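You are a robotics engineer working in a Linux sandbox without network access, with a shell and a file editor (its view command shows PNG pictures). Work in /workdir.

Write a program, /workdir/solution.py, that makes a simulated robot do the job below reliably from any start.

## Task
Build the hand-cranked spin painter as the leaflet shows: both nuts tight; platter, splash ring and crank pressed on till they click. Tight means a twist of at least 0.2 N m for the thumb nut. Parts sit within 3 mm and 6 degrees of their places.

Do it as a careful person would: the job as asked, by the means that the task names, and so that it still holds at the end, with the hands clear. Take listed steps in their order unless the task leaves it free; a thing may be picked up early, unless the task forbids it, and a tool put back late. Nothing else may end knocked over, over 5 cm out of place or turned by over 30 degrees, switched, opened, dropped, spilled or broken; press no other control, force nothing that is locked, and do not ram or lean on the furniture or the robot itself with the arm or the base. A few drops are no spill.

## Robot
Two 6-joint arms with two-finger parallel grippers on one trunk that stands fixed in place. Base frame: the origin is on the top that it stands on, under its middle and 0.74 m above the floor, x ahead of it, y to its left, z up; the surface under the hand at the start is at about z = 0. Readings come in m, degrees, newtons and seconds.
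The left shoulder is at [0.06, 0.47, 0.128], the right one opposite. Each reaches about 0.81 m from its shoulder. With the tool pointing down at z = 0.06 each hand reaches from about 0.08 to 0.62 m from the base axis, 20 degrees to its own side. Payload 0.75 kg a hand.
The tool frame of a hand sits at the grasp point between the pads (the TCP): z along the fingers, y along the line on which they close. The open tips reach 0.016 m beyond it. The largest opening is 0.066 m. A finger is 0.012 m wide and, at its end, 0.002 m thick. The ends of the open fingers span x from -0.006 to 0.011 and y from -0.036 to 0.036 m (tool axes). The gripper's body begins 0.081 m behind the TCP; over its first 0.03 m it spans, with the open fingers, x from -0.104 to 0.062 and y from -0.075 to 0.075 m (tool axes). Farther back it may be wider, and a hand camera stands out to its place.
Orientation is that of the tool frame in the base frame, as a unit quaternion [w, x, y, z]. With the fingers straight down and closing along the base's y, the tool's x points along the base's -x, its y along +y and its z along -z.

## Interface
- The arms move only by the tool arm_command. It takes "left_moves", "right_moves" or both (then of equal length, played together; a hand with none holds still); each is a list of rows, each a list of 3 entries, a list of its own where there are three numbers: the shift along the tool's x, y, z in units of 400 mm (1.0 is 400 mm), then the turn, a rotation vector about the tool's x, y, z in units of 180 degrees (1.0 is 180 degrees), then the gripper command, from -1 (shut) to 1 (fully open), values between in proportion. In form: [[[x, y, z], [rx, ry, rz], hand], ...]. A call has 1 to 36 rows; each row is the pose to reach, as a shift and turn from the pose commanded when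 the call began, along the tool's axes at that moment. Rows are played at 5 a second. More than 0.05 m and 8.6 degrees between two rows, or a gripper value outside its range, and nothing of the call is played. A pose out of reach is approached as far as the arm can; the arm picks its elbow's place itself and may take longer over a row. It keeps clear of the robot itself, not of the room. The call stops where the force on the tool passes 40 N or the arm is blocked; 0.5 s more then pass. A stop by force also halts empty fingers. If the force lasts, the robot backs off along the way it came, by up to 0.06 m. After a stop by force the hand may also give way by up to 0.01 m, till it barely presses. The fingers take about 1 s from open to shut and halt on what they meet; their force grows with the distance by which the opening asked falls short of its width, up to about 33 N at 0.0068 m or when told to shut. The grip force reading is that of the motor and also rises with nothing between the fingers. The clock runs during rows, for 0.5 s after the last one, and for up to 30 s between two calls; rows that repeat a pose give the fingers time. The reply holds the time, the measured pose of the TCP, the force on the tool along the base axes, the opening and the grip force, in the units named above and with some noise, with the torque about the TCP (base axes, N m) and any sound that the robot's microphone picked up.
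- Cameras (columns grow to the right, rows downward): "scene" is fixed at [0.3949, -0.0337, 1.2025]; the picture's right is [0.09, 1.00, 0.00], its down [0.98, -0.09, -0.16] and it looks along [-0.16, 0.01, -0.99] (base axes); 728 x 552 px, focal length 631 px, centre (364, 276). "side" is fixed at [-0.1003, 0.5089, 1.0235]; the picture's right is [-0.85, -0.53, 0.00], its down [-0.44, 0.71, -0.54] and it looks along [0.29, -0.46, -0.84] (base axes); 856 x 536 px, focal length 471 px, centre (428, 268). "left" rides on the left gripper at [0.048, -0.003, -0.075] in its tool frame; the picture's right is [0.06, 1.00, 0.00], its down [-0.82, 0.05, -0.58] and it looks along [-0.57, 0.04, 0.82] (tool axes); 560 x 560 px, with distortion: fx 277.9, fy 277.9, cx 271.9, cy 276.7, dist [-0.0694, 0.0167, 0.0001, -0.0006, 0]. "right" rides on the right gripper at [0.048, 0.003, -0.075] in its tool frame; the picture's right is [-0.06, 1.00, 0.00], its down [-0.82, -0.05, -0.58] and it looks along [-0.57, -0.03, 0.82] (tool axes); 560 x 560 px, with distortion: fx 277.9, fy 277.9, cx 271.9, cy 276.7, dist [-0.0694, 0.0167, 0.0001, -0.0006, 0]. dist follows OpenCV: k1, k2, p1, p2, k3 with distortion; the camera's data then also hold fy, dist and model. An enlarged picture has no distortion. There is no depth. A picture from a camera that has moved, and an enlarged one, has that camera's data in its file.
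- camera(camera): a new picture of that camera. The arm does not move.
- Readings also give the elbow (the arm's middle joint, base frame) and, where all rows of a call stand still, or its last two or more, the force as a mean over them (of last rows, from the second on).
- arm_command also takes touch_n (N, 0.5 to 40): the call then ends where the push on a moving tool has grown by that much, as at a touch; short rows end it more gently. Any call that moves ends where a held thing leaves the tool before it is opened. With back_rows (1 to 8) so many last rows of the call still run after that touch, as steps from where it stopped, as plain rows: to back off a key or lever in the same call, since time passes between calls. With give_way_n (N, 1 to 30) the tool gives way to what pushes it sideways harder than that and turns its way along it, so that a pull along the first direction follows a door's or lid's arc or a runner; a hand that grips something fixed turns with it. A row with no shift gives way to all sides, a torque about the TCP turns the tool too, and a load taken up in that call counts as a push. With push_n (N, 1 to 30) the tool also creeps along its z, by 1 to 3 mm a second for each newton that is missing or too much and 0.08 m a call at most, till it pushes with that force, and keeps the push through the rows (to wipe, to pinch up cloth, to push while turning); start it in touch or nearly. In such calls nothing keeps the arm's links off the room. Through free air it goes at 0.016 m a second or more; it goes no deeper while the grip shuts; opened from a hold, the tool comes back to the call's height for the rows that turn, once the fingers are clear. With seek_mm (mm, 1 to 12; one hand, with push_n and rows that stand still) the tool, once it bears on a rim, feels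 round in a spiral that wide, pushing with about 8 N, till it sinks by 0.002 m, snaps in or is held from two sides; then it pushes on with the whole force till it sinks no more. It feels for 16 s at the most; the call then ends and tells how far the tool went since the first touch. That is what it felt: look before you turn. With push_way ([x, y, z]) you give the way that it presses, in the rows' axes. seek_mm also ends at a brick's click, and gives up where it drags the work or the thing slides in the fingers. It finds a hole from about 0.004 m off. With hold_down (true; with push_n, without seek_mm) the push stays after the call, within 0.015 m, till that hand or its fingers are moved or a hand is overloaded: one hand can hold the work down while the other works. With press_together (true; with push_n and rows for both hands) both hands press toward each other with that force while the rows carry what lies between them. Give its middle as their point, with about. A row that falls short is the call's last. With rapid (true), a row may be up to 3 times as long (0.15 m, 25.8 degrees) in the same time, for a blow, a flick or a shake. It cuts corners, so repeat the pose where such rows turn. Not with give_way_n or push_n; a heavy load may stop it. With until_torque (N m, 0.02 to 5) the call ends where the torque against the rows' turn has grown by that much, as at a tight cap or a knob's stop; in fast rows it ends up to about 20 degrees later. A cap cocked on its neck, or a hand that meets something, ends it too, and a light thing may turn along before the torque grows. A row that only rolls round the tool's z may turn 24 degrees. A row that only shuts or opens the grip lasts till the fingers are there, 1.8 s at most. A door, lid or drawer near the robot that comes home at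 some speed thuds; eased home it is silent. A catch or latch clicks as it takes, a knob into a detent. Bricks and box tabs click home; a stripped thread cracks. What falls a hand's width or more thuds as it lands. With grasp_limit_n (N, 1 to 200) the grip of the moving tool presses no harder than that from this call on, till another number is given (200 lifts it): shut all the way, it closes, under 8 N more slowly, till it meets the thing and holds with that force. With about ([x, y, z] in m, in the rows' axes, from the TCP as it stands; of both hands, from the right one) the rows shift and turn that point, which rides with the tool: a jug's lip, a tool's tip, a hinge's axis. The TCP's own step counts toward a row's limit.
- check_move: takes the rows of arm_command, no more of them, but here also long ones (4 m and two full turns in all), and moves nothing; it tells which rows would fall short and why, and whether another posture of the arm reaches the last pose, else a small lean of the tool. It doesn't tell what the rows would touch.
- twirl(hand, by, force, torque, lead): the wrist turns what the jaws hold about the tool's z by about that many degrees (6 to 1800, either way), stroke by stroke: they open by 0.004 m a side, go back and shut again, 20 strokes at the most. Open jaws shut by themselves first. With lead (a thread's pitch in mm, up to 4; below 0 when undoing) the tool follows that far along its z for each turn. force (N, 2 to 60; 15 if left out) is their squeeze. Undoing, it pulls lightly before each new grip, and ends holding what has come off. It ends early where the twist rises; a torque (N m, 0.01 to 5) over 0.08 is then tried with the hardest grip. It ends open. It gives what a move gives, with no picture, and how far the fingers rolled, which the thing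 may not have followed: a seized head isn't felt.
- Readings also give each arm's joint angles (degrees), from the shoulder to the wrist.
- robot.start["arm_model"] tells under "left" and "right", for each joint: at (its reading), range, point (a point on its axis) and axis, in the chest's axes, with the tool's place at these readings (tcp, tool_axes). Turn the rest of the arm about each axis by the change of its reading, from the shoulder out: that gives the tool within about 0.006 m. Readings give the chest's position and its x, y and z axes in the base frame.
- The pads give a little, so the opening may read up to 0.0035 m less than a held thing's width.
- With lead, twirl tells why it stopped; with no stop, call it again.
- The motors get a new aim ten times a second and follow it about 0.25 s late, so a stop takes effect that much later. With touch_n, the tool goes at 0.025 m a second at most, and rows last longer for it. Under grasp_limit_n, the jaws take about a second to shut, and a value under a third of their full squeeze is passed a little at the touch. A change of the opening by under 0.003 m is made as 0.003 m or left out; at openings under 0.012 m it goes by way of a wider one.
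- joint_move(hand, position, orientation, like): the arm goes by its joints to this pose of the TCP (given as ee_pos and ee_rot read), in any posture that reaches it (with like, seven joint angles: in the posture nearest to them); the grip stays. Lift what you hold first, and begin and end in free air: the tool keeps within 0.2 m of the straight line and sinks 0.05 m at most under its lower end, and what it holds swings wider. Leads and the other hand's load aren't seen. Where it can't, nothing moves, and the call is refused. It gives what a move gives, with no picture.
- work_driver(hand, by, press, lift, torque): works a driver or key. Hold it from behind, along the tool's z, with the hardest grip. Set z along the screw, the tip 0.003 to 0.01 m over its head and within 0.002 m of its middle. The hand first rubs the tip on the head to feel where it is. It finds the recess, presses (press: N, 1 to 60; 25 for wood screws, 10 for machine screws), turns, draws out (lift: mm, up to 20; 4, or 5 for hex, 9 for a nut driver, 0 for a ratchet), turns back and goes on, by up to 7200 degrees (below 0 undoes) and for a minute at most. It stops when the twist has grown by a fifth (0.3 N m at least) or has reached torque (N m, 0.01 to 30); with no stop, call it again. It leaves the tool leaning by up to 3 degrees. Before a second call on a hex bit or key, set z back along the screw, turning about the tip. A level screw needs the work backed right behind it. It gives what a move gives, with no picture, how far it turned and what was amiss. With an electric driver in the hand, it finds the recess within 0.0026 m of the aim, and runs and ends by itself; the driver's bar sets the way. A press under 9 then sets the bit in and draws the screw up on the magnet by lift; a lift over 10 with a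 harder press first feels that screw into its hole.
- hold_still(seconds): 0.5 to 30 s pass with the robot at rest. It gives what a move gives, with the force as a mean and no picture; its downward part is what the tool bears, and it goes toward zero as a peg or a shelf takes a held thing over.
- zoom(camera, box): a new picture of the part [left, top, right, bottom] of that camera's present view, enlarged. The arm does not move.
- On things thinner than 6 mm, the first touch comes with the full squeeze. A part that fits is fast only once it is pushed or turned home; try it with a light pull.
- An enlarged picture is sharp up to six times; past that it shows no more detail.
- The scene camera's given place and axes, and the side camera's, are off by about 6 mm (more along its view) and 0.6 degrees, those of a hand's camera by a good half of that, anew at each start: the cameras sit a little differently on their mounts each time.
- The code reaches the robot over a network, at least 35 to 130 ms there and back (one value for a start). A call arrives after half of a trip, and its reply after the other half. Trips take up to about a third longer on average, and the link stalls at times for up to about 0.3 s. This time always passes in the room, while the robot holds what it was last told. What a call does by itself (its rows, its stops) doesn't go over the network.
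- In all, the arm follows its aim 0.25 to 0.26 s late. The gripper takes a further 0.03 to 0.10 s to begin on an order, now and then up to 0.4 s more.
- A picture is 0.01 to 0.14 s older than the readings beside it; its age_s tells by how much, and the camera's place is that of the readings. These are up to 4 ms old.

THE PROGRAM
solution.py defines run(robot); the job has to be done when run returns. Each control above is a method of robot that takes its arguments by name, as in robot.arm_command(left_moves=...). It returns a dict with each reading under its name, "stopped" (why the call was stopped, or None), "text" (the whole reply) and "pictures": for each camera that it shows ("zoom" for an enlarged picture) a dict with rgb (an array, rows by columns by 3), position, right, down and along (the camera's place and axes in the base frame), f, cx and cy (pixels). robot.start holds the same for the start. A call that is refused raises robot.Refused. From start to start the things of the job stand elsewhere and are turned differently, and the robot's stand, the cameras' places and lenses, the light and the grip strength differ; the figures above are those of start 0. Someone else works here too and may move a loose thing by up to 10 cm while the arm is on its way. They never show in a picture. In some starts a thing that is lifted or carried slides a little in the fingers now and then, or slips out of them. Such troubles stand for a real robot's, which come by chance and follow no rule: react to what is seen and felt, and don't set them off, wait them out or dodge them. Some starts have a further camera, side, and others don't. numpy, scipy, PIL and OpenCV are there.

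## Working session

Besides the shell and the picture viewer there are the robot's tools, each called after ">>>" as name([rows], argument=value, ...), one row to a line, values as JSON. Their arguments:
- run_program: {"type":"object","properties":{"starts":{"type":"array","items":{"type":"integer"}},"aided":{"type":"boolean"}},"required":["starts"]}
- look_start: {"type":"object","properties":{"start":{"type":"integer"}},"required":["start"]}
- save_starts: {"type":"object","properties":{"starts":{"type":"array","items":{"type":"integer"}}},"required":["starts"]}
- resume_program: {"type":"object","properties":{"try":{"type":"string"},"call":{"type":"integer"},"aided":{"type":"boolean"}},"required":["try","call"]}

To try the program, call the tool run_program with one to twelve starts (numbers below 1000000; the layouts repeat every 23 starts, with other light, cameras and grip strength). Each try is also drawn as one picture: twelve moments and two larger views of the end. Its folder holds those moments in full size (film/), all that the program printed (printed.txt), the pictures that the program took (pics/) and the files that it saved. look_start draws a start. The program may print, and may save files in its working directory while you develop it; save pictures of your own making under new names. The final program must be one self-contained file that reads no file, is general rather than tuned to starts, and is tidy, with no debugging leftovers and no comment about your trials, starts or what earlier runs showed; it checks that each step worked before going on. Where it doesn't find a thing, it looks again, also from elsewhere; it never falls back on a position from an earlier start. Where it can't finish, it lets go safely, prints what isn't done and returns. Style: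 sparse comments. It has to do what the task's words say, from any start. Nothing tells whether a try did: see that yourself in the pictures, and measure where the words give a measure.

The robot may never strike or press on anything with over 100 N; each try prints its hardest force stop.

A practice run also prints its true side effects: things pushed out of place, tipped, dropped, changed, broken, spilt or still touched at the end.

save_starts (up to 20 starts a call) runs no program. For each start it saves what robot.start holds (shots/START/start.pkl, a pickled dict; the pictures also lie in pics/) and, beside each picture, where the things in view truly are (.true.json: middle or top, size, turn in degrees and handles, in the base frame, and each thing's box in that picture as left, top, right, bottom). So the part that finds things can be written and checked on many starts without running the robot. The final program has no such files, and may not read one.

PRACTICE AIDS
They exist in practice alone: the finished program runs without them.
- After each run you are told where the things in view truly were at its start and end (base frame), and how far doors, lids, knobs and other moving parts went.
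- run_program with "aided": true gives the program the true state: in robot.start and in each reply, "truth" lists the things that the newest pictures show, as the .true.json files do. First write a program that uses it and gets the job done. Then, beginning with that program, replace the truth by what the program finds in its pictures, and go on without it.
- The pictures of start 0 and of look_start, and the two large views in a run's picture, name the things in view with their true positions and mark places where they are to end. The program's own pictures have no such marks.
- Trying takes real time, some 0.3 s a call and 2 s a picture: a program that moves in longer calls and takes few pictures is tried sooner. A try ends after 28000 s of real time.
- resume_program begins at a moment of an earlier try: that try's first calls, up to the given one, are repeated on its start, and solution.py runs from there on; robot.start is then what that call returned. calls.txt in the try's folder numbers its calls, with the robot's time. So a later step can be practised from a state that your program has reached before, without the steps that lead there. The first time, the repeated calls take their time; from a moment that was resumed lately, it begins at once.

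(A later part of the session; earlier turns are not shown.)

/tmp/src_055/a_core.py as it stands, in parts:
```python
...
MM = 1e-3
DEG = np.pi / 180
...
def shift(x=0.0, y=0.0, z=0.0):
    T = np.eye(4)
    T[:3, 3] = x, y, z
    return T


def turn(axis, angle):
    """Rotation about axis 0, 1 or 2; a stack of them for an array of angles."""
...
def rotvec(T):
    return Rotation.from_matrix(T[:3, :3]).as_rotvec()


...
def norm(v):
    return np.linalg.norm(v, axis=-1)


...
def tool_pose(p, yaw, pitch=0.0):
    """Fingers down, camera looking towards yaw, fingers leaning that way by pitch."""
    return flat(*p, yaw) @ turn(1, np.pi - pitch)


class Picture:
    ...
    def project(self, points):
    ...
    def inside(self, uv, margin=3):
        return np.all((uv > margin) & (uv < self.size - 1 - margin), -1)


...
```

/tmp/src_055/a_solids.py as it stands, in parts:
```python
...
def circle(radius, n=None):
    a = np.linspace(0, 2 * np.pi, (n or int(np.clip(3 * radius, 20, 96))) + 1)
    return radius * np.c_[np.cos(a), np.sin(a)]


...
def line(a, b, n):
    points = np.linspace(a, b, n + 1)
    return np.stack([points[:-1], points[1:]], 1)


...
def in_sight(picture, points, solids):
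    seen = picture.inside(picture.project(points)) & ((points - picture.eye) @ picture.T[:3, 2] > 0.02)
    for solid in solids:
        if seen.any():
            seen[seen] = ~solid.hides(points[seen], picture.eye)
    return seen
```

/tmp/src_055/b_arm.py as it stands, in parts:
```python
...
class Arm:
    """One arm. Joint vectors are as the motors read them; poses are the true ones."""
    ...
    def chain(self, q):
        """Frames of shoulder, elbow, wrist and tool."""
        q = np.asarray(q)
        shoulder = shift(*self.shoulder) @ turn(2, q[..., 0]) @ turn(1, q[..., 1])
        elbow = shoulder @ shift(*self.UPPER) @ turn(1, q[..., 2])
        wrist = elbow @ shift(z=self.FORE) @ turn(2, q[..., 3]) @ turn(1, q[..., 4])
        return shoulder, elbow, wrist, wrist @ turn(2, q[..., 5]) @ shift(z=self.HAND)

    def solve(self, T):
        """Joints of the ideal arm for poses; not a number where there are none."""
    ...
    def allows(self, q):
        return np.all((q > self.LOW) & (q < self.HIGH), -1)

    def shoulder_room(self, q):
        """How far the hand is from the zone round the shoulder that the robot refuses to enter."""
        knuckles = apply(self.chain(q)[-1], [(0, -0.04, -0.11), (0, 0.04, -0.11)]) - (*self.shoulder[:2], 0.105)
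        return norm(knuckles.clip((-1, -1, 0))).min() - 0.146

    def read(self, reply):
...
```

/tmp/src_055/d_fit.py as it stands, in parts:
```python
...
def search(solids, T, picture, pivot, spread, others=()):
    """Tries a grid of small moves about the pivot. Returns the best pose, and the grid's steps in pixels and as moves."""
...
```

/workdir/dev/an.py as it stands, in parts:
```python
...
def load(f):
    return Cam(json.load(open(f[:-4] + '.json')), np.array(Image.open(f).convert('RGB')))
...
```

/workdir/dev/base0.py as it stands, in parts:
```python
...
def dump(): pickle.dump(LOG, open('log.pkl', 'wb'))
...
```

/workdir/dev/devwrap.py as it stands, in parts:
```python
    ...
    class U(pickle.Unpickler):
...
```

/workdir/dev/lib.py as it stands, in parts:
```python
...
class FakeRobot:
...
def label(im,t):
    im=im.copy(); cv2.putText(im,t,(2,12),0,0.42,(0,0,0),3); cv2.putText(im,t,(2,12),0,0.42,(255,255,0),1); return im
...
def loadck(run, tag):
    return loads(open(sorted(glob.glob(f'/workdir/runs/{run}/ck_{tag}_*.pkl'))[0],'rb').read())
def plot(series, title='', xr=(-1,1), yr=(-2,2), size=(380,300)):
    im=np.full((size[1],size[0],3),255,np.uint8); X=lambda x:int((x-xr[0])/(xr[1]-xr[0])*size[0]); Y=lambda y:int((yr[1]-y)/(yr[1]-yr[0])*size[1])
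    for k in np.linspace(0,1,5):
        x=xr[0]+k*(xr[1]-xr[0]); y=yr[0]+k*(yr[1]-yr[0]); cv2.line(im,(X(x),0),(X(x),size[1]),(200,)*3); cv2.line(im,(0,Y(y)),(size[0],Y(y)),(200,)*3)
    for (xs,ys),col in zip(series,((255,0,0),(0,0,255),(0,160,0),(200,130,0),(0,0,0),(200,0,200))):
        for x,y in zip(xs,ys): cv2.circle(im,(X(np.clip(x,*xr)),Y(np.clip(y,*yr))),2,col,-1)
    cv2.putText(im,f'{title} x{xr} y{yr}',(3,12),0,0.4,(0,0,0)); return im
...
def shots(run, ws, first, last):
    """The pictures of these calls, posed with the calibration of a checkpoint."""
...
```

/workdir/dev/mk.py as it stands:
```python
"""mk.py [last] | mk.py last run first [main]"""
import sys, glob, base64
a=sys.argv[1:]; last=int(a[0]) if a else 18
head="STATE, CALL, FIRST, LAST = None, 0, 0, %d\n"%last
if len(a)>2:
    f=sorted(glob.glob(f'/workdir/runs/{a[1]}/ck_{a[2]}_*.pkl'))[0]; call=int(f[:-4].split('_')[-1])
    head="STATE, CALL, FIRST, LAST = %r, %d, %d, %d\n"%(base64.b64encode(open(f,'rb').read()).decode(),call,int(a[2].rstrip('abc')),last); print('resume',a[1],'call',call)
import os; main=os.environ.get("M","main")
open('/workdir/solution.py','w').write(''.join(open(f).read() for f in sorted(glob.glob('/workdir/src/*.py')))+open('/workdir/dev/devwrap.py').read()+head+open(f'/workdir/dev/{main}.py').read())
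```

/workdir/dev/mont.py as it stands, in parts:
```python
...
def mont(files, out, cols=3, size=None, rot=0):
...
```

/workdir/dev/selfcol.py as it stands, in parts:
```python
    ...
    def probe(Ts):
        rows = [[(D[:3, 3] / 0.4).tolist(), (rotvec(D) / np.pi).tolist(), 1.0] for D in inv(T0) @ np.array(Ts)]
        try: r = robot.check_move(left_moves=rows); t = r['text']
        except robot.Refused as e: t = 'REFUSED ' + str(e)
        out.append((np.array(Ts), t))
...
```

```bash
cd /workdir/dev; export PYTHONPATH=.:$PYTHONPATH; cat > o6.py <<'EOF'
from lib import *
ims=[]
for run in ('055_start18','055_start39'):
    ws=loadck(run,0); a=ws.arms['right']; print(run,a.shoulder,ws.arms['left'].shoulder, a.error[15:])
    ps=shots(run,ws,1,160)
    for at in ((*a.shoulder[:2],0.01),):
        c=[p for p in ps if in_sight(p,np.array([at])+(0.08,-0.08,0),[])[0] and p.inside(p.project(np.array([at])+(0.1,0.1,0)))[0]]
        c.sort(key=lambda p:-p.f/norm(p.eye-at)); print([(p.call,p.source) for p in c[:8]])
        for p in c[:3]:
            im=p.rgb.copy()
            for u in p.project(np.c_[circle(0.118,60)+a.shoulder[:2],np.zeros(60)]): cv2.circle(im,tuple(u.round().astype(int)),1,(0,255,255),-1)
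            ims.append(label(cv2.resize(im,(520,520*im.shape[0]//im.shape[1])),'%s %d %s'%(run[-2:],p.call,p.source)))
mont(ims,'/workdir/v/f.png',3)
EOF
python o6.py; cat mont.py
```

```text
055_start18 [ 0.06 -0.47  0.13] [0.06 0.47 0.13] [ 0.  0. -0.  0. -0.]
[(11, 'scene'), (75, 'scene'), (92, 'scene'), (110, 'scene'), (17, 'side'), (81, 'side'), (98, 'side'), (116, 'side')]
import sys
from PIL import Image, ImageDraw
def mont(files, out, cols=3, size=None, rot=0):
    ims=[Image.open(f).convert('RGB').rotate(rot) if isinstance(f,str) else Image.fromarray(f).rotate(rot) for f in files]
    if size: ims=[im.resize((size,int(size*im.height/im.width)),Image.LANCZOS) for im in ims]
    w=max(i.width for i in ims); h=max(i.height for i in ims)
    W=Image.new('RGB',(w*cols,h*((len(ims)+cols-1)//cols)))
    for k,im in enumerate(ims):
        if isinstance(files[k],str): ImageDraw.Draw(im).text((3,3),files[k].split('/')[-1],fill=(255,255,0))
        W.paste(im,((k%cols)*w,(k//cols)*h))
    W.save(out)
if __name__=='__main__':
    mont(sys.argv[5:],sys.argv[1],int(sys.argv[2]),int(sys.argv[3]) or None,int(sys.argv[4]))Traceback (most recent call last):
  File "/workdir/dev/o6.py", line 11, in <module>
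    for u in p.project(np.c_[circle(0.118,60)+a.shoulder[:2],np.zeros(60)]): cv2.circle(im,tuple(u.round().astype(int)),1,(0,255,255),-1)
                       ~~~~~^^^^^^^^^^^^^^^^^^^^^^^^^^^^^^^^^^^^^^^^^^^^^^
    res = self.concatenate(tuple(objs), axis=axis)
ValueError: all the input array dimensions except for the concatenation axis must match exactly, but along dimension 0, the array at index 0 has size 61 and the array at index 1 has size 60
```

View /workdir/v/f.png

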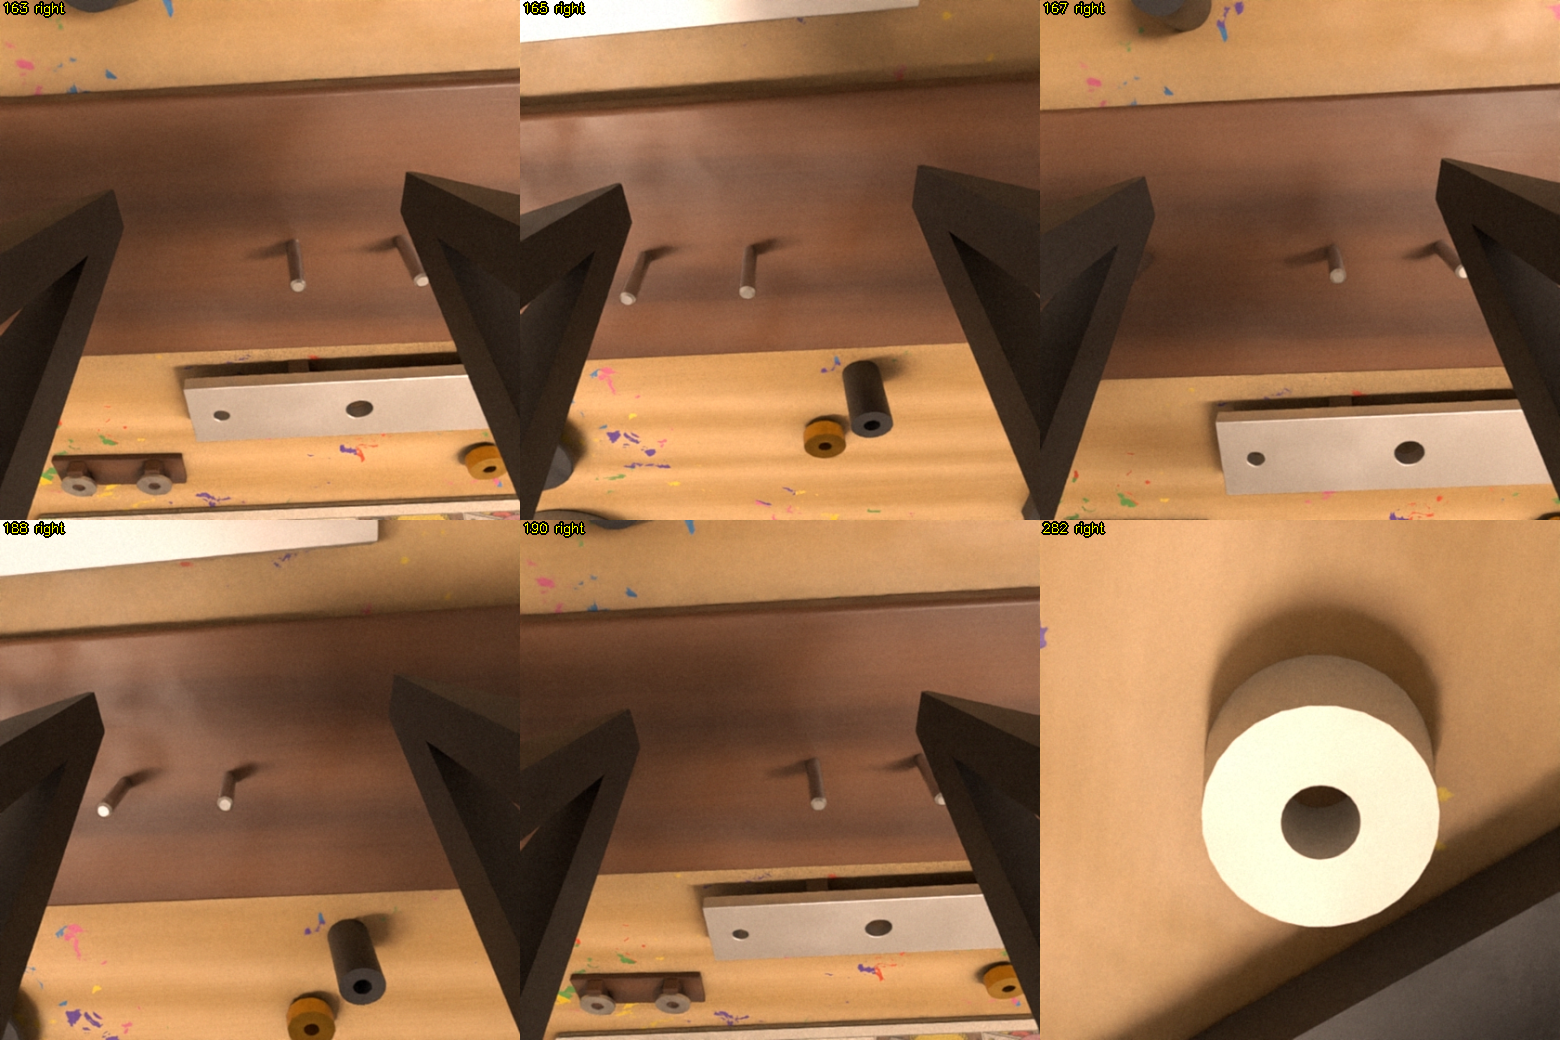

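```bash
cd /workdir/dev; export PYTHONPATH=.:$PYTHONPATH; cat > o6.py <<'EOF'
from lib import *
ims=[]
for run in ('055_start18','055_start39'):
    ws=loadck(run,0); a=ws.arms['right']
    ps=shots(run,ws,1,20); at=np.array((*a.shoulder[:2],0.01))
    c=[p for p in ps if p.inside(p.project(at[None]+(0.1,-0.1,0)))[0]]
    c.sort(key=lambda p:-p.f/norm(p.eye-at)); print([(p.call,p.source) for p in c[:8]])
    for p in [next((p for p in c if p.source==s),None) for s in ('scene','side')]:
        if p is None: continue
        im=p.rgb.copy(); ring=circle(0.118,60)+a.shoulder[:2]
        for u in p.project(np.c_[ring,np.zeros(len(ring))]): cv2.circle(im,tuple(u.round().astype(int)),1,(0,255,255),-1)
        ims.append(label(cv2.resize(im,(600,600*im.shape[0]//im.shape[1])),'%s %d %s'%(run[-2:],p.call,p.source)))
mont(ims[:4],'/workdir/v/f.png',2)
EOF
python o6.py
```

```text
[(11, 'scene'), (14, 'scene'), (17, 'side'), (5, 'scene'), (6, 'side')]
[(7, 'scene'), (10, 'scene'), (17, 'side'), (6, 'side'), (5, 'scene')]
```

View /workdir/v/f.png

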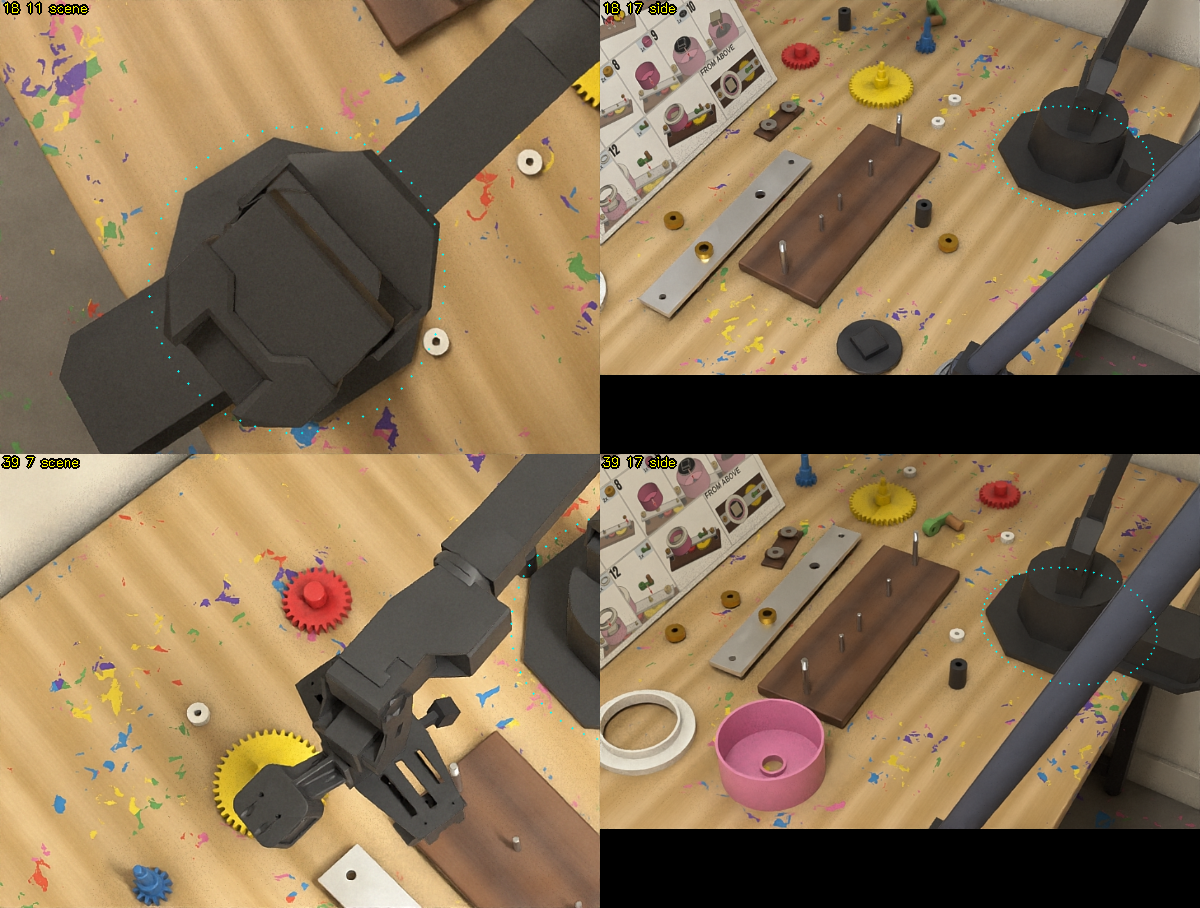

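```bash
cd /workdir/dev; export PYTHONPATH=.:$PYTHONPATH; cat > o7.py <<'EOF'
from lib import *
ims=[]
def rect(p,c,z,h=0.16,n=640):
    g=np.linspace(h,-h,n); X,Y=np.meshgrid(g,g,indexing='ij')
    uv=p.project(np.c_[X.ravel()+c[0],Y.ravel()+c[1],np.full(n*n,z)]).reshape(n,n,2).astype(np.float32)
    im=cv2.remap(p.rgb,uv[...,0],uv[...,1],cv2.INTER_LINEAR); im=(255*(im/255.)**0.55).astype(np.uint8)
    for k in range(-150,151,50):
        a=int((h-k*MM)/2/h*n); cv2.line(im,(a,0),(a,n),(0,200,200),1); cv2.line(im,(0,a),(n,a),(0,200,200),1)
    return im
for run,side,src in (('055_start18','right','scene'),('055_start18','right','side'),('055_start21','left','scene'),('055_start20','right','scene')):
    ws=loadck(run,0); a=ws.arms[side]
    ps=shots(run,ws,1,20); at=np.array((*a.shoulder[:2],0.01))
    c=[p for p in ps if p.source==src]
    ring=np.c_[circle(0.11,12)+a.shoulder[:2],np.zeros(13)]
    p=max(c,key=lambda p:(p.inside(p.project(ring)).sum(),p.f))
    ims.append(label(rect(p,a.shoulder,0.012),'%s %s %d %s eye %s'%(run[-2:],side,p.call,p.source,p.eye)))
mont(ims[:4],'/workdir/v/f.png',2)
EOF
python o7.py
```

```text
(no output)
```

View /workdir/v/f.png

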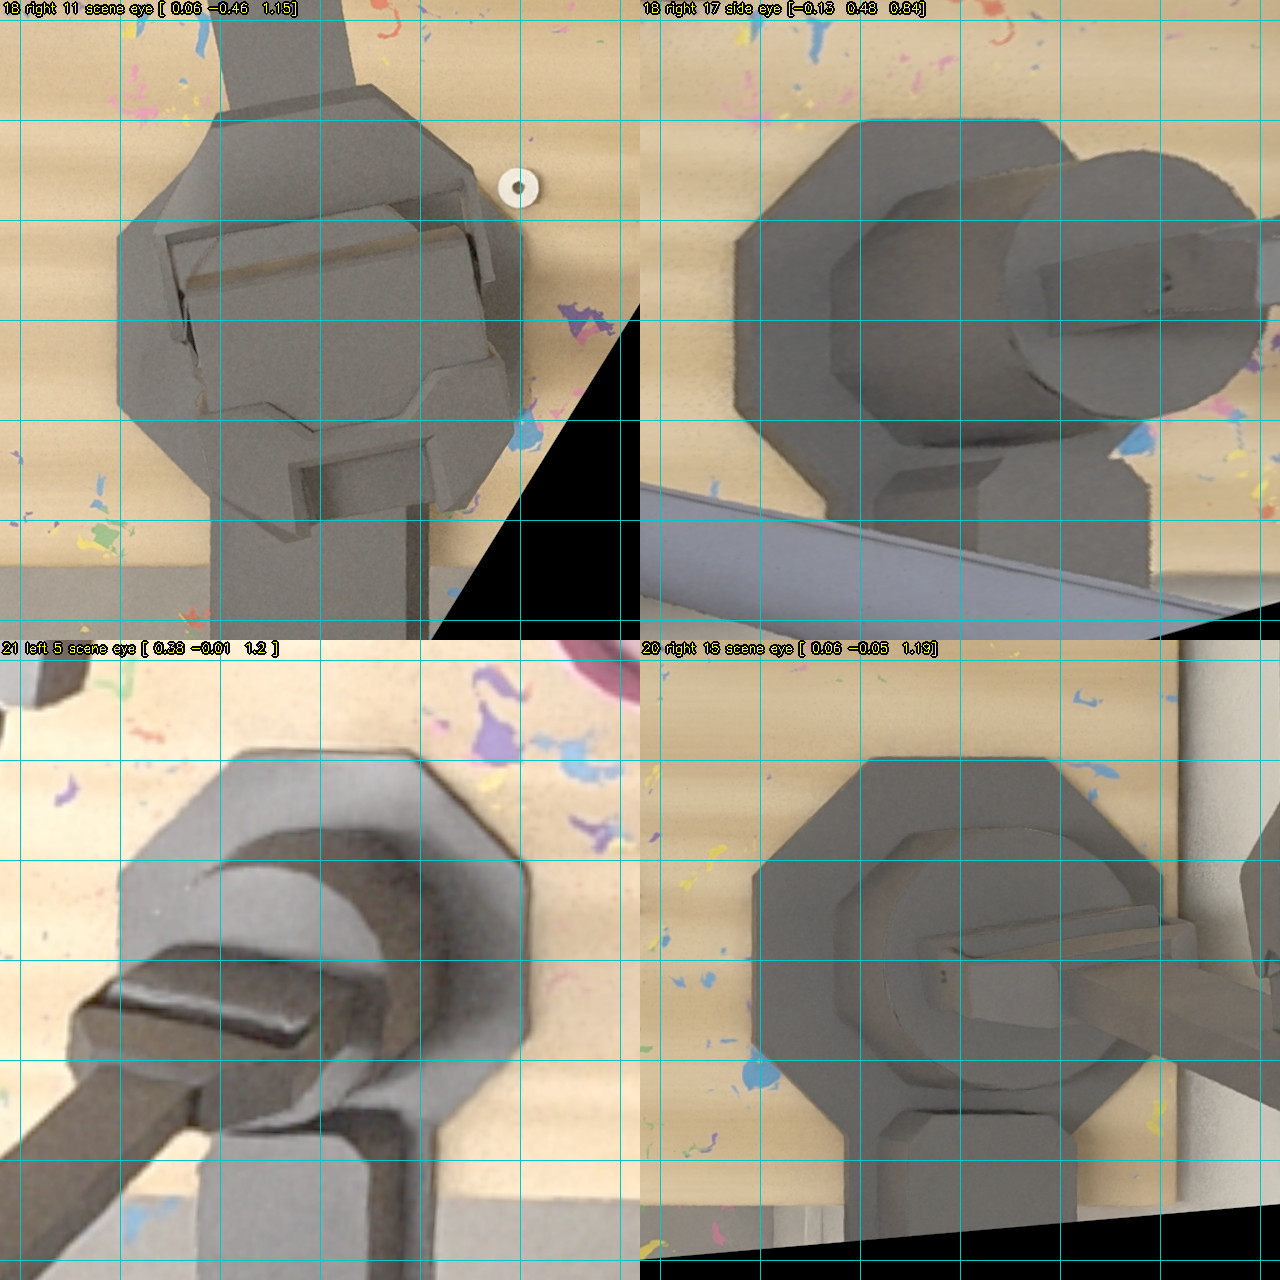

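```bash
cd /workdir/dev; export PYTHONPATH=.:$PYTHONPATH; cat > o8.py <<'EOF'
from lib import *
for run in ('045_start10','047_start25','048_start56','055_start18','055_start39'):
    rb=FakeRobot('/workdir/runs/'+run); arms={s:Arm(rb,s) for s in ('left','right')}
    for i,(name,kw,r) in enumerate(rb.log):
        if "robot's body" in r['text']:
            a=arms['left' if 'left_moves' in kw else 'right']; a.read(r); T=a.chain(a.q)[-1]; d=T[:3,3]-a.shoulder
            print(run,i+1,a.side,'rows',len(kw[a.side+'_moves']),'r %.0f b %.0f z %.0f'%(norm(d[:2])/MM,np.arctan2(d[1],d[0])/DEG,T[2,3]/MM),(a.q/DEG).round(),'room %.1f'%(a.shoulder_room(a.q)/MM), r['text'].split('row ')[1][:12])
EOF
python o8.py; sed -n 1,200p ../src/a_solids.py | grep -n "class \|def " ; grep -n "^def polygon" -A6 ../src/*.py; grep -n "^class Convex" -A32 ../src/a_solids.py
```

```text
5:def circle(radius, n=None):
10:def polygon(radius, sides, phase=0.0):
18:def loop(outline, z):
23:def line(a, b, n):
28:def teeth(count, tip):
36:class Solid:
42:    def moved(self, T):
47:    def edges(self, eye):
50:    def own_edges(self, eye):
53:    def showing(self, *loops):
58:    def hides(self, points, eye):
63:    def distance(self, points):
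66:    def surface(self):
73:class Round(Solid):
76:    def __init__(self, radius, low, high, bore=0.0, bevel=0.0, x=0.0, count=0):
93:    def own_edges(self, eye):
102:    def crosses(self, start, way):
111:    def gap(self, points):
118:class Convex(Solid):
121:    def __init__(self, corners):
125:    def crosses(self, start, way):
130:    def gap(self, points):
135:class Block(Convex):
138:    def __init__(self, low, high, holes=()):
150:def box(low, high):
154:def placed(solids, T):
158:def hull(solids):
162:def in_sight(picture, points, solids):
../src/a_solids.py:10:def polygon(radius, sides, phase=0.0):
../src/a_solids.py-11-    """A regular outline with its flats at this radius, in pieces of about 2 mm."""
../src/a_solids.py-12-    a = np.linspace(0, 2 * np.pi, sides + 1) + phase * DEG
../src/a_solids.py-13-    corners = radius / np.cos(np.pi / sides) * np.c_[np.cos(a), np.sin(a)]
../src/a_solids.py-14-    pieces = int(norm(corners[1] - corners[0]) / 2.3)
../src/a_solids.py-15-    return np.concatenate([np.linspace(p, q, pieces, False) for p, q in zip(corners, corners[1:])] + [corners[:1]])
../src/a_solids.py-16-
118:class Convex(Solid):
119-    """The hull of some corners, in mm."""
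120-
121-    def __init__(self, corners):
122-        self.hull = np.array(corners) * MM
123-        self.planes = np.unique(ConvexHull(self.hull).equations.round(7), axis=0)
124-
125-    def crosses(self, start, way):
126-        slope = way @ self.planes[:, :3].T + 1e-12
127-        t = -(start @ self.planes[:, :3].T + self.planes[:, 3] + self.SKIN) / slope
128-        return np.where(slope < 0, t, 0).max(1).clip(0) < np.where(slope > 0, t, 1).min(1).clip(max=1)
129-
130-    def gap(self, points):
131-        beyond = points @ self.planes[:, :3].T + self.planes[:, 3]
132-        return beyond.max(-1)
133-
134-
135-class Block(Convex):
136-    """A box between two corners, in mm, with round holes (x, radius) along its middle."""
137-
138-    def __init__(self, low, high, holes=()):
139-        corners = np.array(list(itertools.product(*zip(low, high))), float)
140-        super().__init__(corners)
141-        self.lines = np.concatenate(
142-            [line(a, b, int(np.clip(norm(a - b) / 2.5, 3, 40))) for a, b in itertools.combinations(corners, 2)
143-             if np.count_nonzero(a - b) == 1] +
144-            [loop(circle(r) + (x, 0), high[2]) for x, r in holes]) * MM
145-        shares = np.array(list(itertools.product(np.linspace(0.1, 0.9, 8), (0.2, 0.5, 0.8), [0.8])))
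146-        self.core = (corners[0] + (corners[-1] - corners[0]) * shares) * MM
147-        self.hull = self.lines[::2, 0]
148-
149-
150-def box(low, high):Traceback (most recent call last):
  File "/workdir/dev/o8.py", line 3, in <module>
    rb=FakeRobot('/workdir/runs/'+run); arms={s:Arm(rb,s) for s in ('left','right')}
                                                ~~~^^^^^^
  File "/workdir/src/b_arm.py", line 44, in __init__
    self.lens = Picture(robot.start["pictures"][side], side)
                        ~~~~~~~~~~~~~~~~~~~~~~~^^^^^^
KeyError: 'left'
```

```bash
cd /workdir/dev; export PYTHONPATH=.:$PYTHONPATH; cat > selfcol2.py <<'EOF'

def run(robot):
    arm = Arm(robot, 'right'); out = []; t0 = time.time()
    T0 = arm.chain(arm.q)[-1]; rng = np.random.default_rng(1)
    rs = np.arange(0.23, 0.074, -0.005)
    while len(out) < 700 and time.time() - t0 < 420:
        b = rng.uniform(-110, 110) * DEG; z = rng.choice([0.018, 0.025, 0.04, 0.06, 0.09, 0.13])
        R = turn(2, b) @ turn(1, rng.uniform(0, 50) * DEG) @ turn(0, rng.uniform(-30, 30) * DEG) @ tool_pose((0, 0, 0), rng.uniform(-160, 160) * DEG)
        at = lambda r, z: shift(*(arm.shoulder[:2] + r * np.array([np.cos(b), np.sin(b)])), z) @ R
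        mid = tool_pose((*(arm.shoulder[:2] + 0.33 * np.array([np.cos(b / 2), np.sin(b / 2)])), 0.2), b / 2)
        far = tool_pose((*(arm.shoulder[:2] + 0.33 * np.array([np.cos(b), np.sin(b)])), 0.2), b)
        Ts = np.array([mid, far, at(0.28, 0.15)] + [at(r, z) for r in rs])
        if not arm.allows(arm.solve(Ts[2:26])).all(): continue
        rows = [[(D[:3, 3] / 0.4).tolist(), (rotvec(D) / np.pi).tolist(), 0.0] for D in inv(T0) @ Ts]
        try: t = robot.check_move(right_moves=rows)['text']
        except robot.Refused as e: t = 'REFUSED ' + str(e)
        out.append((Ts, t))
    pickle.dump(out, open('probe.pkl', 'wb')); print(len(out), time.time() - t0)
EOF
M=selfcol2 python mk.py
```

```text
(no output)
```

>>> run_program(starts=[18], aided=true)

```text
start 18: the program ran to its end; ended at 38 s after 700 calls; force stops 0; side effects: none; picture: runs/056_start18/film.png
truly, at the start (base frame, m): spinner base middle [0.289, -0.196, 0.038], turned -91.0 degrees; axle collar middle [0.268, -0.494, 0.004], turned 105.0 degrees; axle collar middle [0.127, -0.57, 0.004], turned 55.0 degrees; axle collar middle [0.265, -0.431, 0.004], turned 79.0 degrees; large gear middle [0.384, -0.462, 0.026], turned -65.0 degrees; medium gear middle [0.54, -0.462, 0.013], turned -44.0 degrees; small gear middle [0.374, -0.597, 0.03], turned -172.0 degrees; bridge plate middle [0.399, -0.081, 0.02], turned -90.0 degrees; long spacer middle [0.188, -0.236, 0.018], turned -116.0 degrees; washer middle [0.479, -0.282, 0.014], turned -93.0 degrees; long spacer middle [0.524, -0.577, 0.018], turned 149.0 degrees; washer middle [0.477, -0.334, 0.014], turned -93.0 degrees; splash tub middle [0.228, 0.227, 0.028], turned -134.0 degrees; small blank canvas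 middle [0.361, 0.314, 0.009], turned -94.0 degrees; thumb nut middle [0.48, -0.054, 0.007], turned -39.0 degrees; thumb nut middle [0.137, -0.214, 0.007], turned 173.0 degrees
truly, at the end (base frame, m): spinner base middle [0.289, -0.196, 0.038], turned -91.0 degrees; axle collar middle [0.268, -0.494, 0.004], turned 105.0 degrees; axle collar middle [0.127, -0.57, 0.004], turned 55.0 degrees; axle collar middle [0.265, -0.431, 0.004], turned 79.0 degrees; large gear middle [0.384, -0.462, 0.026], turned -65.0 degrees; medium gear middle [0.54, -0.462, 0.013], turned -44.0 degrees; small gear middle [0.374, -0.597, 0.03], turned -172.0 degrees; bridge plate middle [0.399, -0.081, 0.02], turned -90.0 degrees; long spacer middle [0.188, -0.236, 0.018], turned -116.0 degrees; washer middle [0.479, -0.282, 0.014], turned -93.0 degrees; long spacer middle [0.524, -0.577, 0.018], turned 149.0 degrees; washer middle [0.477, -0.334, 0.014], turned -93.0 degrees; splash tub middle [0.228, 0.227, 0.028], turned -134.0 degrees; small blank canvas middle [0.361, 0.314, 0.009], turned -94.0 degrees; thumb nut middle [0.48, -0.054, 0.007], turned -39.0 degrees; thumb nut middle [0.137, -0.214, 0.007], turned 173.0 degrees
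700 130.36801767349243
```

```bash
cd /workdir/dev; export PYTHONPATH=.:$PYTHONPATH; cat > o9.py <<'EOF'
from lib import *
import re
rb=FakeRobot('/workdir/runs/055_start18'); arm=Arm(rb,'right')
out=pickle.load(open('/workdir/runs/056_start18/probe.pkl','rb'))
why=collections.Counter(); data=[]
for Ts,t in out:
    m=re.search(r'\(row (\d+): ([^;]*); short by ([0-9.]+) m and ([0-9.]+)',t)
    why[m.group(2) if m else t[:50]]+=1
    if m and 'body' in m.group(2) and int(m.group(1))>4:
        k=int(m.group(1))-1; short=float(m.group(3)); f=1-min(1,short/0.005)
        T=Ts[k].copy(); T[:3,3]=Ts[k-1][:3,3]+0.5*(Ts[k][:3,3]-Ts[k-1][:3,3]); data.append((T,short))
print(why); pickle.dump(data,open('zone.pkl','wb'))
print(collections.Counter(s for _,s in data))
rows=[]
for T,s in data:
    q=arm.solve(T); d=T[:3,3]-arm.shoulder
    rows.append([norm(d[:2])/MM,np.arctan2(d[1],d[0])/DEG,T[2,3]/MM,*(q/DEG),arm.shoulder_room(q)/MM])
rows=np.array(rows); np.set_printoptions(precision=0)
print(np.percentile(rows[:,-1],[0,5,25,50,75,95,100]))
print(rows[np.argsort(-rows[:,-1])][:25])
EOF
python o9.py; sed -i "s/for run in ('045_start10','047_start25','048_start56',/for run in (/" o8.py; python o8.py
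```

```text
Counter({"the arm would meet the robot's body": 551, 'joint 6 at its end (1 is at the shoulder)': 85, 'every row is in reach': 64})
Counter({0.005: 126, 0.007: 109, 0.004: 104, 0.006: 101, 0.003: 57, 0.008: 53, 0.009: 1})
[-11.  -2.  10.  21.  38.  58.  74.]
[[ 132.   57.   90.   49.   -1.  133.    5.   94.   -5.   74.]
 [ 137.  -13.   90.  -23.    1.  132.    7.   95.   19.   71.]
 [ 127.  -37.   60.  -28.    6.  135.   -5.   90.   16.   69.]
 [ 137.  -55.   60.  -47.    5.  134.   -5.   88.  -14.   67.]
 [ 127.  102.   60.   93.    5.  135.    6.   89.  -20.   66.]
 [ 147.  110.   60.  103.    7.  131.    5.   90.   58.   65.]
 [ 132.  -76.   90.  -87.   -1.  134.    7.   94. -161.   64.]
 [ 148. -108.   25. -120.   13.  133.    9.   82.   27.   64.]
 [ 137.   95.   60.   96.    5.  133.   -0.   89.  143.   64.]
 [ 137.  -40.   60.  -41.    7.  133.    1.   90. -136.   64.]
 [ 142.  -58.   90.  -44.   -6.  135.  -10.   89.   -8.   64.]
 [ 147.  -26.   25.  -22.   14.  132.   -3.   83.   67.   63.]
 [ 127.   71.   60.   53.    6.  136.   11.   89.  -30.   63.]
 [ 147.  -28.   60.  -22.    4.  133.   -5.   87.  -42.   63.]
 [ 142.   40.   60.   42.    4.  134.   -1.   87.   46.   63.]
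 [ 147.  -51.   25.  -44.   14.  132.   -5.   83.  128.   62.]
 [ 137.  -43.   90.  -56.   -1.  133.    9.   93. -150.   62.]
 [ 147.  -90.   25. -100.   14.  133.    8.   83.   44.   62.]
 [ 132.  -47.   90.  -41.  -11.  138.   -4.   87.    0.   61.]
 [ 147.   60.   25.   44.   15.  133.   11.   83.   34.   61.]
 [ 147.  -15.   60.  -18.    5.  132.    2.   88.   74.   61.]
 [ 142.  -43.   40.  -53.   10.  134.    7.   85.   32.   61.]
 [ 142.  -43.   40.  -34.   12.  133.   -7.   87. -105.   60.]
 [ 127.   46.   25.   46.   10.  137.    0.   80.   15.   59.]
 [ 137.  101.   60.   86.    6.  135.   11.   88.  -58.   59.]]
055_start18 319 right rows 20 r 132 b -60 z 101 [ -83.  -12.  139.   15.   90. -157.] room 40.3 19 (
055_start18 339 right rows 20 r 131 b -59 z 102 [ -82.  -13.  139.   15.   90. -156.] room 38.8 19 (
055_start18 378 right rows 20 r 133 b -59 z 100 [ -82.  -12.  139.   15.   90. -156.] room 39.2 19 (
055_start18 417 right rows 20 r 132 b -59 z 100 [ -83.  -12.  139.   15.   90. -156.] room 39.2 19 (
055_start18 456 right rows 20 r 132 b -59 z 101 [ -82.  -12.  139.   15.   90. -156.] room 40.1 19 (
055_start18 495 right rows 20 r 131 b -59 z 100 [ -83.  -13.  139.   15.   90. -157.] room 38.8 19 (
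055_start39 445 right rows 24 r 125 b -71 z 81 [-83. -24. 146.   8.  78.  16.] room 20.9 24 (
055_start39 468 right rows 10 r 125 b -71 z 83 [-84. -24. 146.   8.  78.  16.] room 21.9 10 (
055_start39 491 right rows 14 r 125 b -67 z 99 [-51. -18. 141. -10.  87. -20.] room 37.0 14 (
055_start39 514 right rows 11 r 126 b -72 z 85 [-93. -18. 143.  14.  82.  19.] room 22.9 11 (
055_start39 537 right rows 10 r 124 b -67 z 101 [-52. -19. 140. -10.  87. -21.] room 37.2 10 (
055_start39 560 right rows 30 r 126 b -72 z 86 [-94. -18. 143.  14.  83.  19.] room 22.7 30 (
055_start39 583 right rows 11 r 124 b -70 z 86 [ -93.  -19.  144.   14.   83. -161.] room 19.3 11 (
055_start39 607 right rows 4 r 120 b -69 z 105 [-52. -20. 141. -10.  89. 158.] room 35.0 4 (
055_start39 630 right rows 28 r 126 b -71 z 80 [-83. -23. 146.   8.  77.  16.] room 20.9 28 (
055_start39 653 right rows 9 r 122 b -66 z 101 [-41. -13. 140. -15.  91. -23.] room 32.3 9 (
055_start39 676 right rows 27 r 121 b -70 z 92 [ -93.  -20.  144.   14.   84. -160.] room 19.8 27 (
055_start39 699 right rows 12 r 126 b -73 z 94 [-105.  -14.  143.   19.   88.   20.] room 19.9 11 (
```

```bash
cd /workdir/dev; export PYTHONPATH=.:$PYTHONPATH; cat > o10.py <<'EOF'
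from lib import *
from scipy.optimize import least_squares
rb=FakeRobot('/workdir/runs/055_start18'); arm=Arm(rb,'right')
data=pickle.load(open('zone.pkl','rb')); T=np.array([d[0] for d in data]); q=arm.solve(T); S=np.array([*arm.shoulder[:2],0])
old=np.array([arm.shoulder_room(x) for x in q])
def pt(c): return (T[:,:3,:3]@c+T[:,:3,3]-S)
def seg(p,lo,hi): return np.hypot(norm(p[:,:2]),p[:,2]-p[:,2].clip(lo,hi))
sel=old>0.012
def m1(x): return seg(pt(x[:3]),x[3],x[4])-x[5]
for x0 in ([0,0,0,0,0.1,0.13],[0,0,-0.03,0.05,0.06,0.13],[0,0,0.02,-0.05,0.1,0.13]):
    r=least_squares(lambda x:m1(x)[sel],x0,loss='soft_l1',f_scale=0.002); e=m1(r.x)
    print(r.x/MM,np.percentile(e[sel],[0,5,25,50,75,95,100])/MM)
both=np.minimum(old,e); print(np.percentile(both,[0,5,25,50,75,95,100])/MM)
d=T[:,:3,3]-S; b=np.arctan2(d[:,1],d[:,0])/DEG
rows=np.c_[norm(d[:,:2])/MM,b,d[:,2]/MM,q/DEG,old/MM,e/MM]; np.set_printoptions(precision=0)
print(rows[np.argsort(-both)][:14]); print(rows[np.argsort(both)][:8])
EOF
python o10.py
```

```text
[ -7.92  -0.06 -42.41  57.15  53.73 165.46] [-34.91 -22.63 -10.06   0.37   6.52  13.86  19.64]
[ -7.92  -0.06 -42.41  64.64  53.73 165.46] [-34.91 -22.63 -10.06   0.37   6.52  13.86  19.64]
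[ -7.92  -0.06 -42.41 166.64  53.73 165.46] [-34.91 -22.63 -10.06   0.37   6.52  13.86  19.64]
[-43.77 -24.54 -12.72  -2.52   5.19  13.03  19.64]
[[ 152.  -95.   90.  -75.  -15.  139.  -15.   82.   93.   38.   20.]
 [ 142.  -58.   90.  -44.   -6.  135.  -10.   89.   -8.   64.   18.]
 [ 147.  102.   90.   82.   -6.  136.   15.   89.   30.   52.   18.]
 [ 147.  110.   60.  103.    7.  131.    5.   90.   58.   65.   18.]
 [ 152.  -29.   60.  -47.    6.  134.   14.   87. -119.   55.   17.]
 [ 147.  -28.   60.  -22.    4.  133.   -5.   87.  -42.   63.   17.]
 [ 152.  -40.   60.  -34.    0.  134.   -5.   83.  -77.   53.   17.]
 [ 147.  -26.   25.  -22.   14.  132.   -3.   83.   67.   63.   17.]
 [ 137.  -13.   90.  -23.    1.  132.    7.   95.   19.   71.   17.]
 [ 152.  107.   90.  107.  -18.  139.   -0.   79.  102.   37.   17.]
 [ 147.  -15.   60.  -18.    5.  132.    2.   88.   74.   61.   17.]
 [ 148. -108.   25. -120.   13.  133.    9.   82.   27.   64.   16.]
 [ 148. -101.   90.  -79.  -12.  139.  -16.   84.  -22.   42.   16.]
 [ 147.  -90.   25. -100.   14.  133.    8.   83.   44.   62.   15.]]
[[  97.    9.   90.   47.  -32.  152.  -18.   84. -110.   -8.  -44.]
 [ 102.  -36.   90.  -10.  -31.  150.  -13.   82. -120.    2.  -35.]
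 [ 107.  -59.   18.  -54.    5.  144.   -3.   74. -147.   25.  -35.]
 [ 112.   91.   25.  113.  -15.  154.  -14.   63.   33.   -2.  -34.]
 [ 122.    2.   25.  -22.   -5.  148.   15.   68.  130.   12.  -33.]
 [ 107.   74.   18.   59.   12.  141.    8.   78.  145.   38.  -33.]
 [ 127.   10.   60.   37.  -25.  152.  -18.   70. -117.   -6.  -32.]
 [ 102.   89.   18.  104.    1.  147.   -8.   71.   24.   20.  -32.]]
```

```bash
cd /workdir/dev; export PYTHONPATH=.:$PYTHONPATH; cat > o11.py <<'EOF'
from lib import *
rb=FakeRobot('/workdir/runs/055_start18'); arm=Arm(rb,'right')
data=pickle.load(open('zone.pkl','rb')); T=np.array([d[0] for d in data]); q=arm.solve(T); S=np.array([*arm.shoulder[:2],0])
old=np.array([arm.shoulder_room(x) for x in q]); sh,el,wr,to=arm.chain(q)
d=T[:,:3,3]-S; r=norm(d[:,:2])/MM; z=d[:,2]/MM; U=(inv(sh)@to)[:,:3,3]/MM
cls=[old<0.004,(old>=0.004)&(old<0.015),(old>=0.015)&(old<0.04),old>=0.04]
lean=np.arccos(-T[:,2,2])/DEG; W=wr[:,:3,3]-S
ims=[plot([(r[c],z[c]+3*k) for k,c in enumerate(cls)],'tcp r,z',(80,200),(0,160),(500,400)),
 plot([(U[c,0],U[c,2]) for c in cls],'upper x,z',(60,220),(-160,60),(500,400)),
 plot([(q[c,2]/DEG,q[c,4]/DEG) for c in cls],'q3,q5',(120,170),(30,110),(500,400)),
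 plot([(lean[c],r[c]) for c in cls],'lean,r',(0,60),(80,200),(500,400)),
 plot([(q[c,5]/DEG,r[c]) for c in cls],'q6,r',(-180,180),(80,200),(500,400)),
 plot([(np.arctan2(d[c,1],d[c,0])/DEG,r[c]) for c in cls],'b,r',(-180,180),(80,200),(500,400))]
mont(ims,'/workdir/v/f.png',3)
out=pickle.load(open('/workdir/runs/056_start18/probe.pkl','rb'))
for Ts,t in out[:5]: print(t[:330])
EOF
python o11.py
```

```text
right hand would fall short: row 23, 24, 25, 26, 27, 28, 29, 30, 31, 32, 33, 34, 35 (row 23: the arm would meet the robot's body; short by 0.008 m and 0.0 degrees; no clear posture reaches the last pose from here)
every row is in reach
every row is in reach
right hand would fall short: row 28, 29, 30, 31, 32, 33, 34, 35 (row 28: the arm would meet the robot's body; short by 0.007 m and 0.0 degrees; no clear posture reaches the last pose from here)
right hand would fall short: row 25, 26, 27, 28, 29, 30, 31, 32, 33, 34, 35 (row 25: the arm would meet the robot's body; short by 0.005 m and 0.0 degrees; no clear posture reaches the last pose from here)
```

View /workdir/v/f.png

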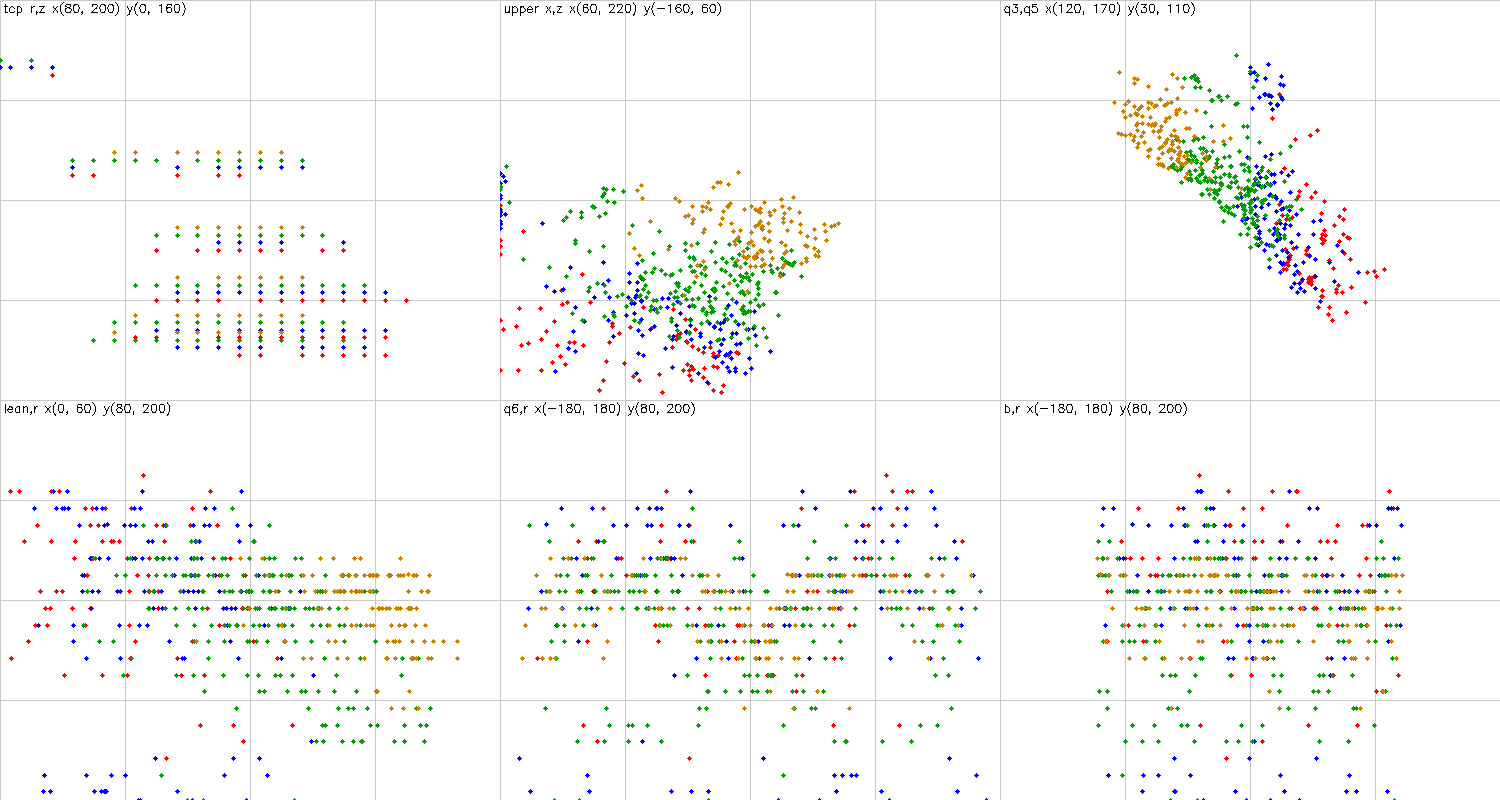

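```bash
cd /workdir/dev; export PYTHONPATH=.:$PYTHONPATH; cat > o10.py <<'EOF'
from lib import *
from scipy.optimize import least_squares
rb=FakeRobot('/workdir/runs/055_start18'); arm=Arm(rb,'right')
data=pickle.load(open('zone.pkl','rb')); T=np.array([d[0] for d in data]); S=np.array([*arm.shoulder[:2],0])
real=[]
for run in ('055_start18','055_start39'):
    for name,kw,r in FakeRobot('/workdir/runs/'+run).log:
        if "robot's body" in r['text']: arm.read(r); real.append(arm.chain(arm.q)[-1]); 
real=np.array(real)
def room(x,T,n,cyl):
    out=[]
    for k in range(n):
        c=x[2+4*k:6+4*k]
        for s in (1,-1):
            p=T[:,:3,:3]@(c[:3]*(1,s,1))+T[:,:3,3]-S
            out.append(np.hypot((norm(p[:,:2])-x[1]*cyl).clip(0),(p[:,2]-x[0]).clip(0))-c[3]+x[1]*cyl)
    return np.array(out)
for n,cyl in ((2,0),(3,0),(2,1),(3,1),(4,1)):
    x0=np.r_[0.105,0.05,[0,0.04,-0.11,0.146, 0,0.03,0,0.11, 0,0.035,-0.05,0.12, -0.06,0.0,-0.1,0.13][:4*n]]
    r=least_squares(lambda x:room(x,T,n,cyl).min(0),x0,loss='soft_l1',f_scale=0.002); E=room(r.x,T,n,cyl); e=E.min(0)
    print(n,cyl,(r.x/MM).round(),np.percentile(e,[0,5,25,50,75,95,100])/MM,np.bincount(E.argmin(0)//2)); print('   real',(room(r.x,real,n,cyl).min(0)/MM).round())
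EOF
python o10.py
```

```text
2 0 [  41. -147.   -2.   39.  -52.  145.    2.   38.   -2.  120.] [-23.99 -12.7   -5.54  -0.15   5.12  11.9   21.51] [147 404]
   real [  4.   3.   4.   3.   4.   3.  -4.  -3.   2.  -9.   2.  -9.  -9.   2.  -4.  -5.  -9. -11.]
3 0 [ 41. 167. -30.  58. -37. 110.   2.  39.  -3. 121.  20.  52. -51. 125.] [-24.   -12.52  -5.3   -0.02   4.97  12.26  21.81] [ 44 427  80]
   real [  4.   3.   4.   3.   4.   3.  -4.  -3.   2.  -9.   2.  -9.  -9.   2.  -4.  -5.  -9. -11.]
2 1 [ 72.  71.  -1.  38. -53. 141.   3.  38.   9. 113.] [-16.94 -10.14  -4.86  -0.16   4.31   9.93  15.96] [176 375]
   real [ -4.  -4.  -4.  -4.  -4.  -5.  -8.  -8.  -6. -16.  -5. -16. -15.  -6.  -8. -10. -16. -17.]
3 1 [ 74.  73.  -6.  36. -54. 139.   3.  38.  10. 113.  18.  53. -41. 118.] [-15.05  -9.98  -4.88  -0.1    4.42   9.78  16.09] [ 76 372 103]
   real [ -4.  -5.  -5.  -5.  -4.  -5.  -8.  -8.  -7. -15.  -6. -16. -15.  -6.  -7. -11. -17. -18.]
4 1 [  73.   73.   -2.   37.  -65.  144.    3.   38.    8.  114.   -1.   41.  -42.  132.  -65.   23. -118.  122.] [-16.79  -9.66  -4.8   -0.25   4.61  10.32  16.45] [100 386  65]
   real [ -4.  -4.  -4.  -4.  -4.  -5.  -9.  -8.  -6. -16.  -6. -16. -15.  -5.  -8. -10. -17. -17.]
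```

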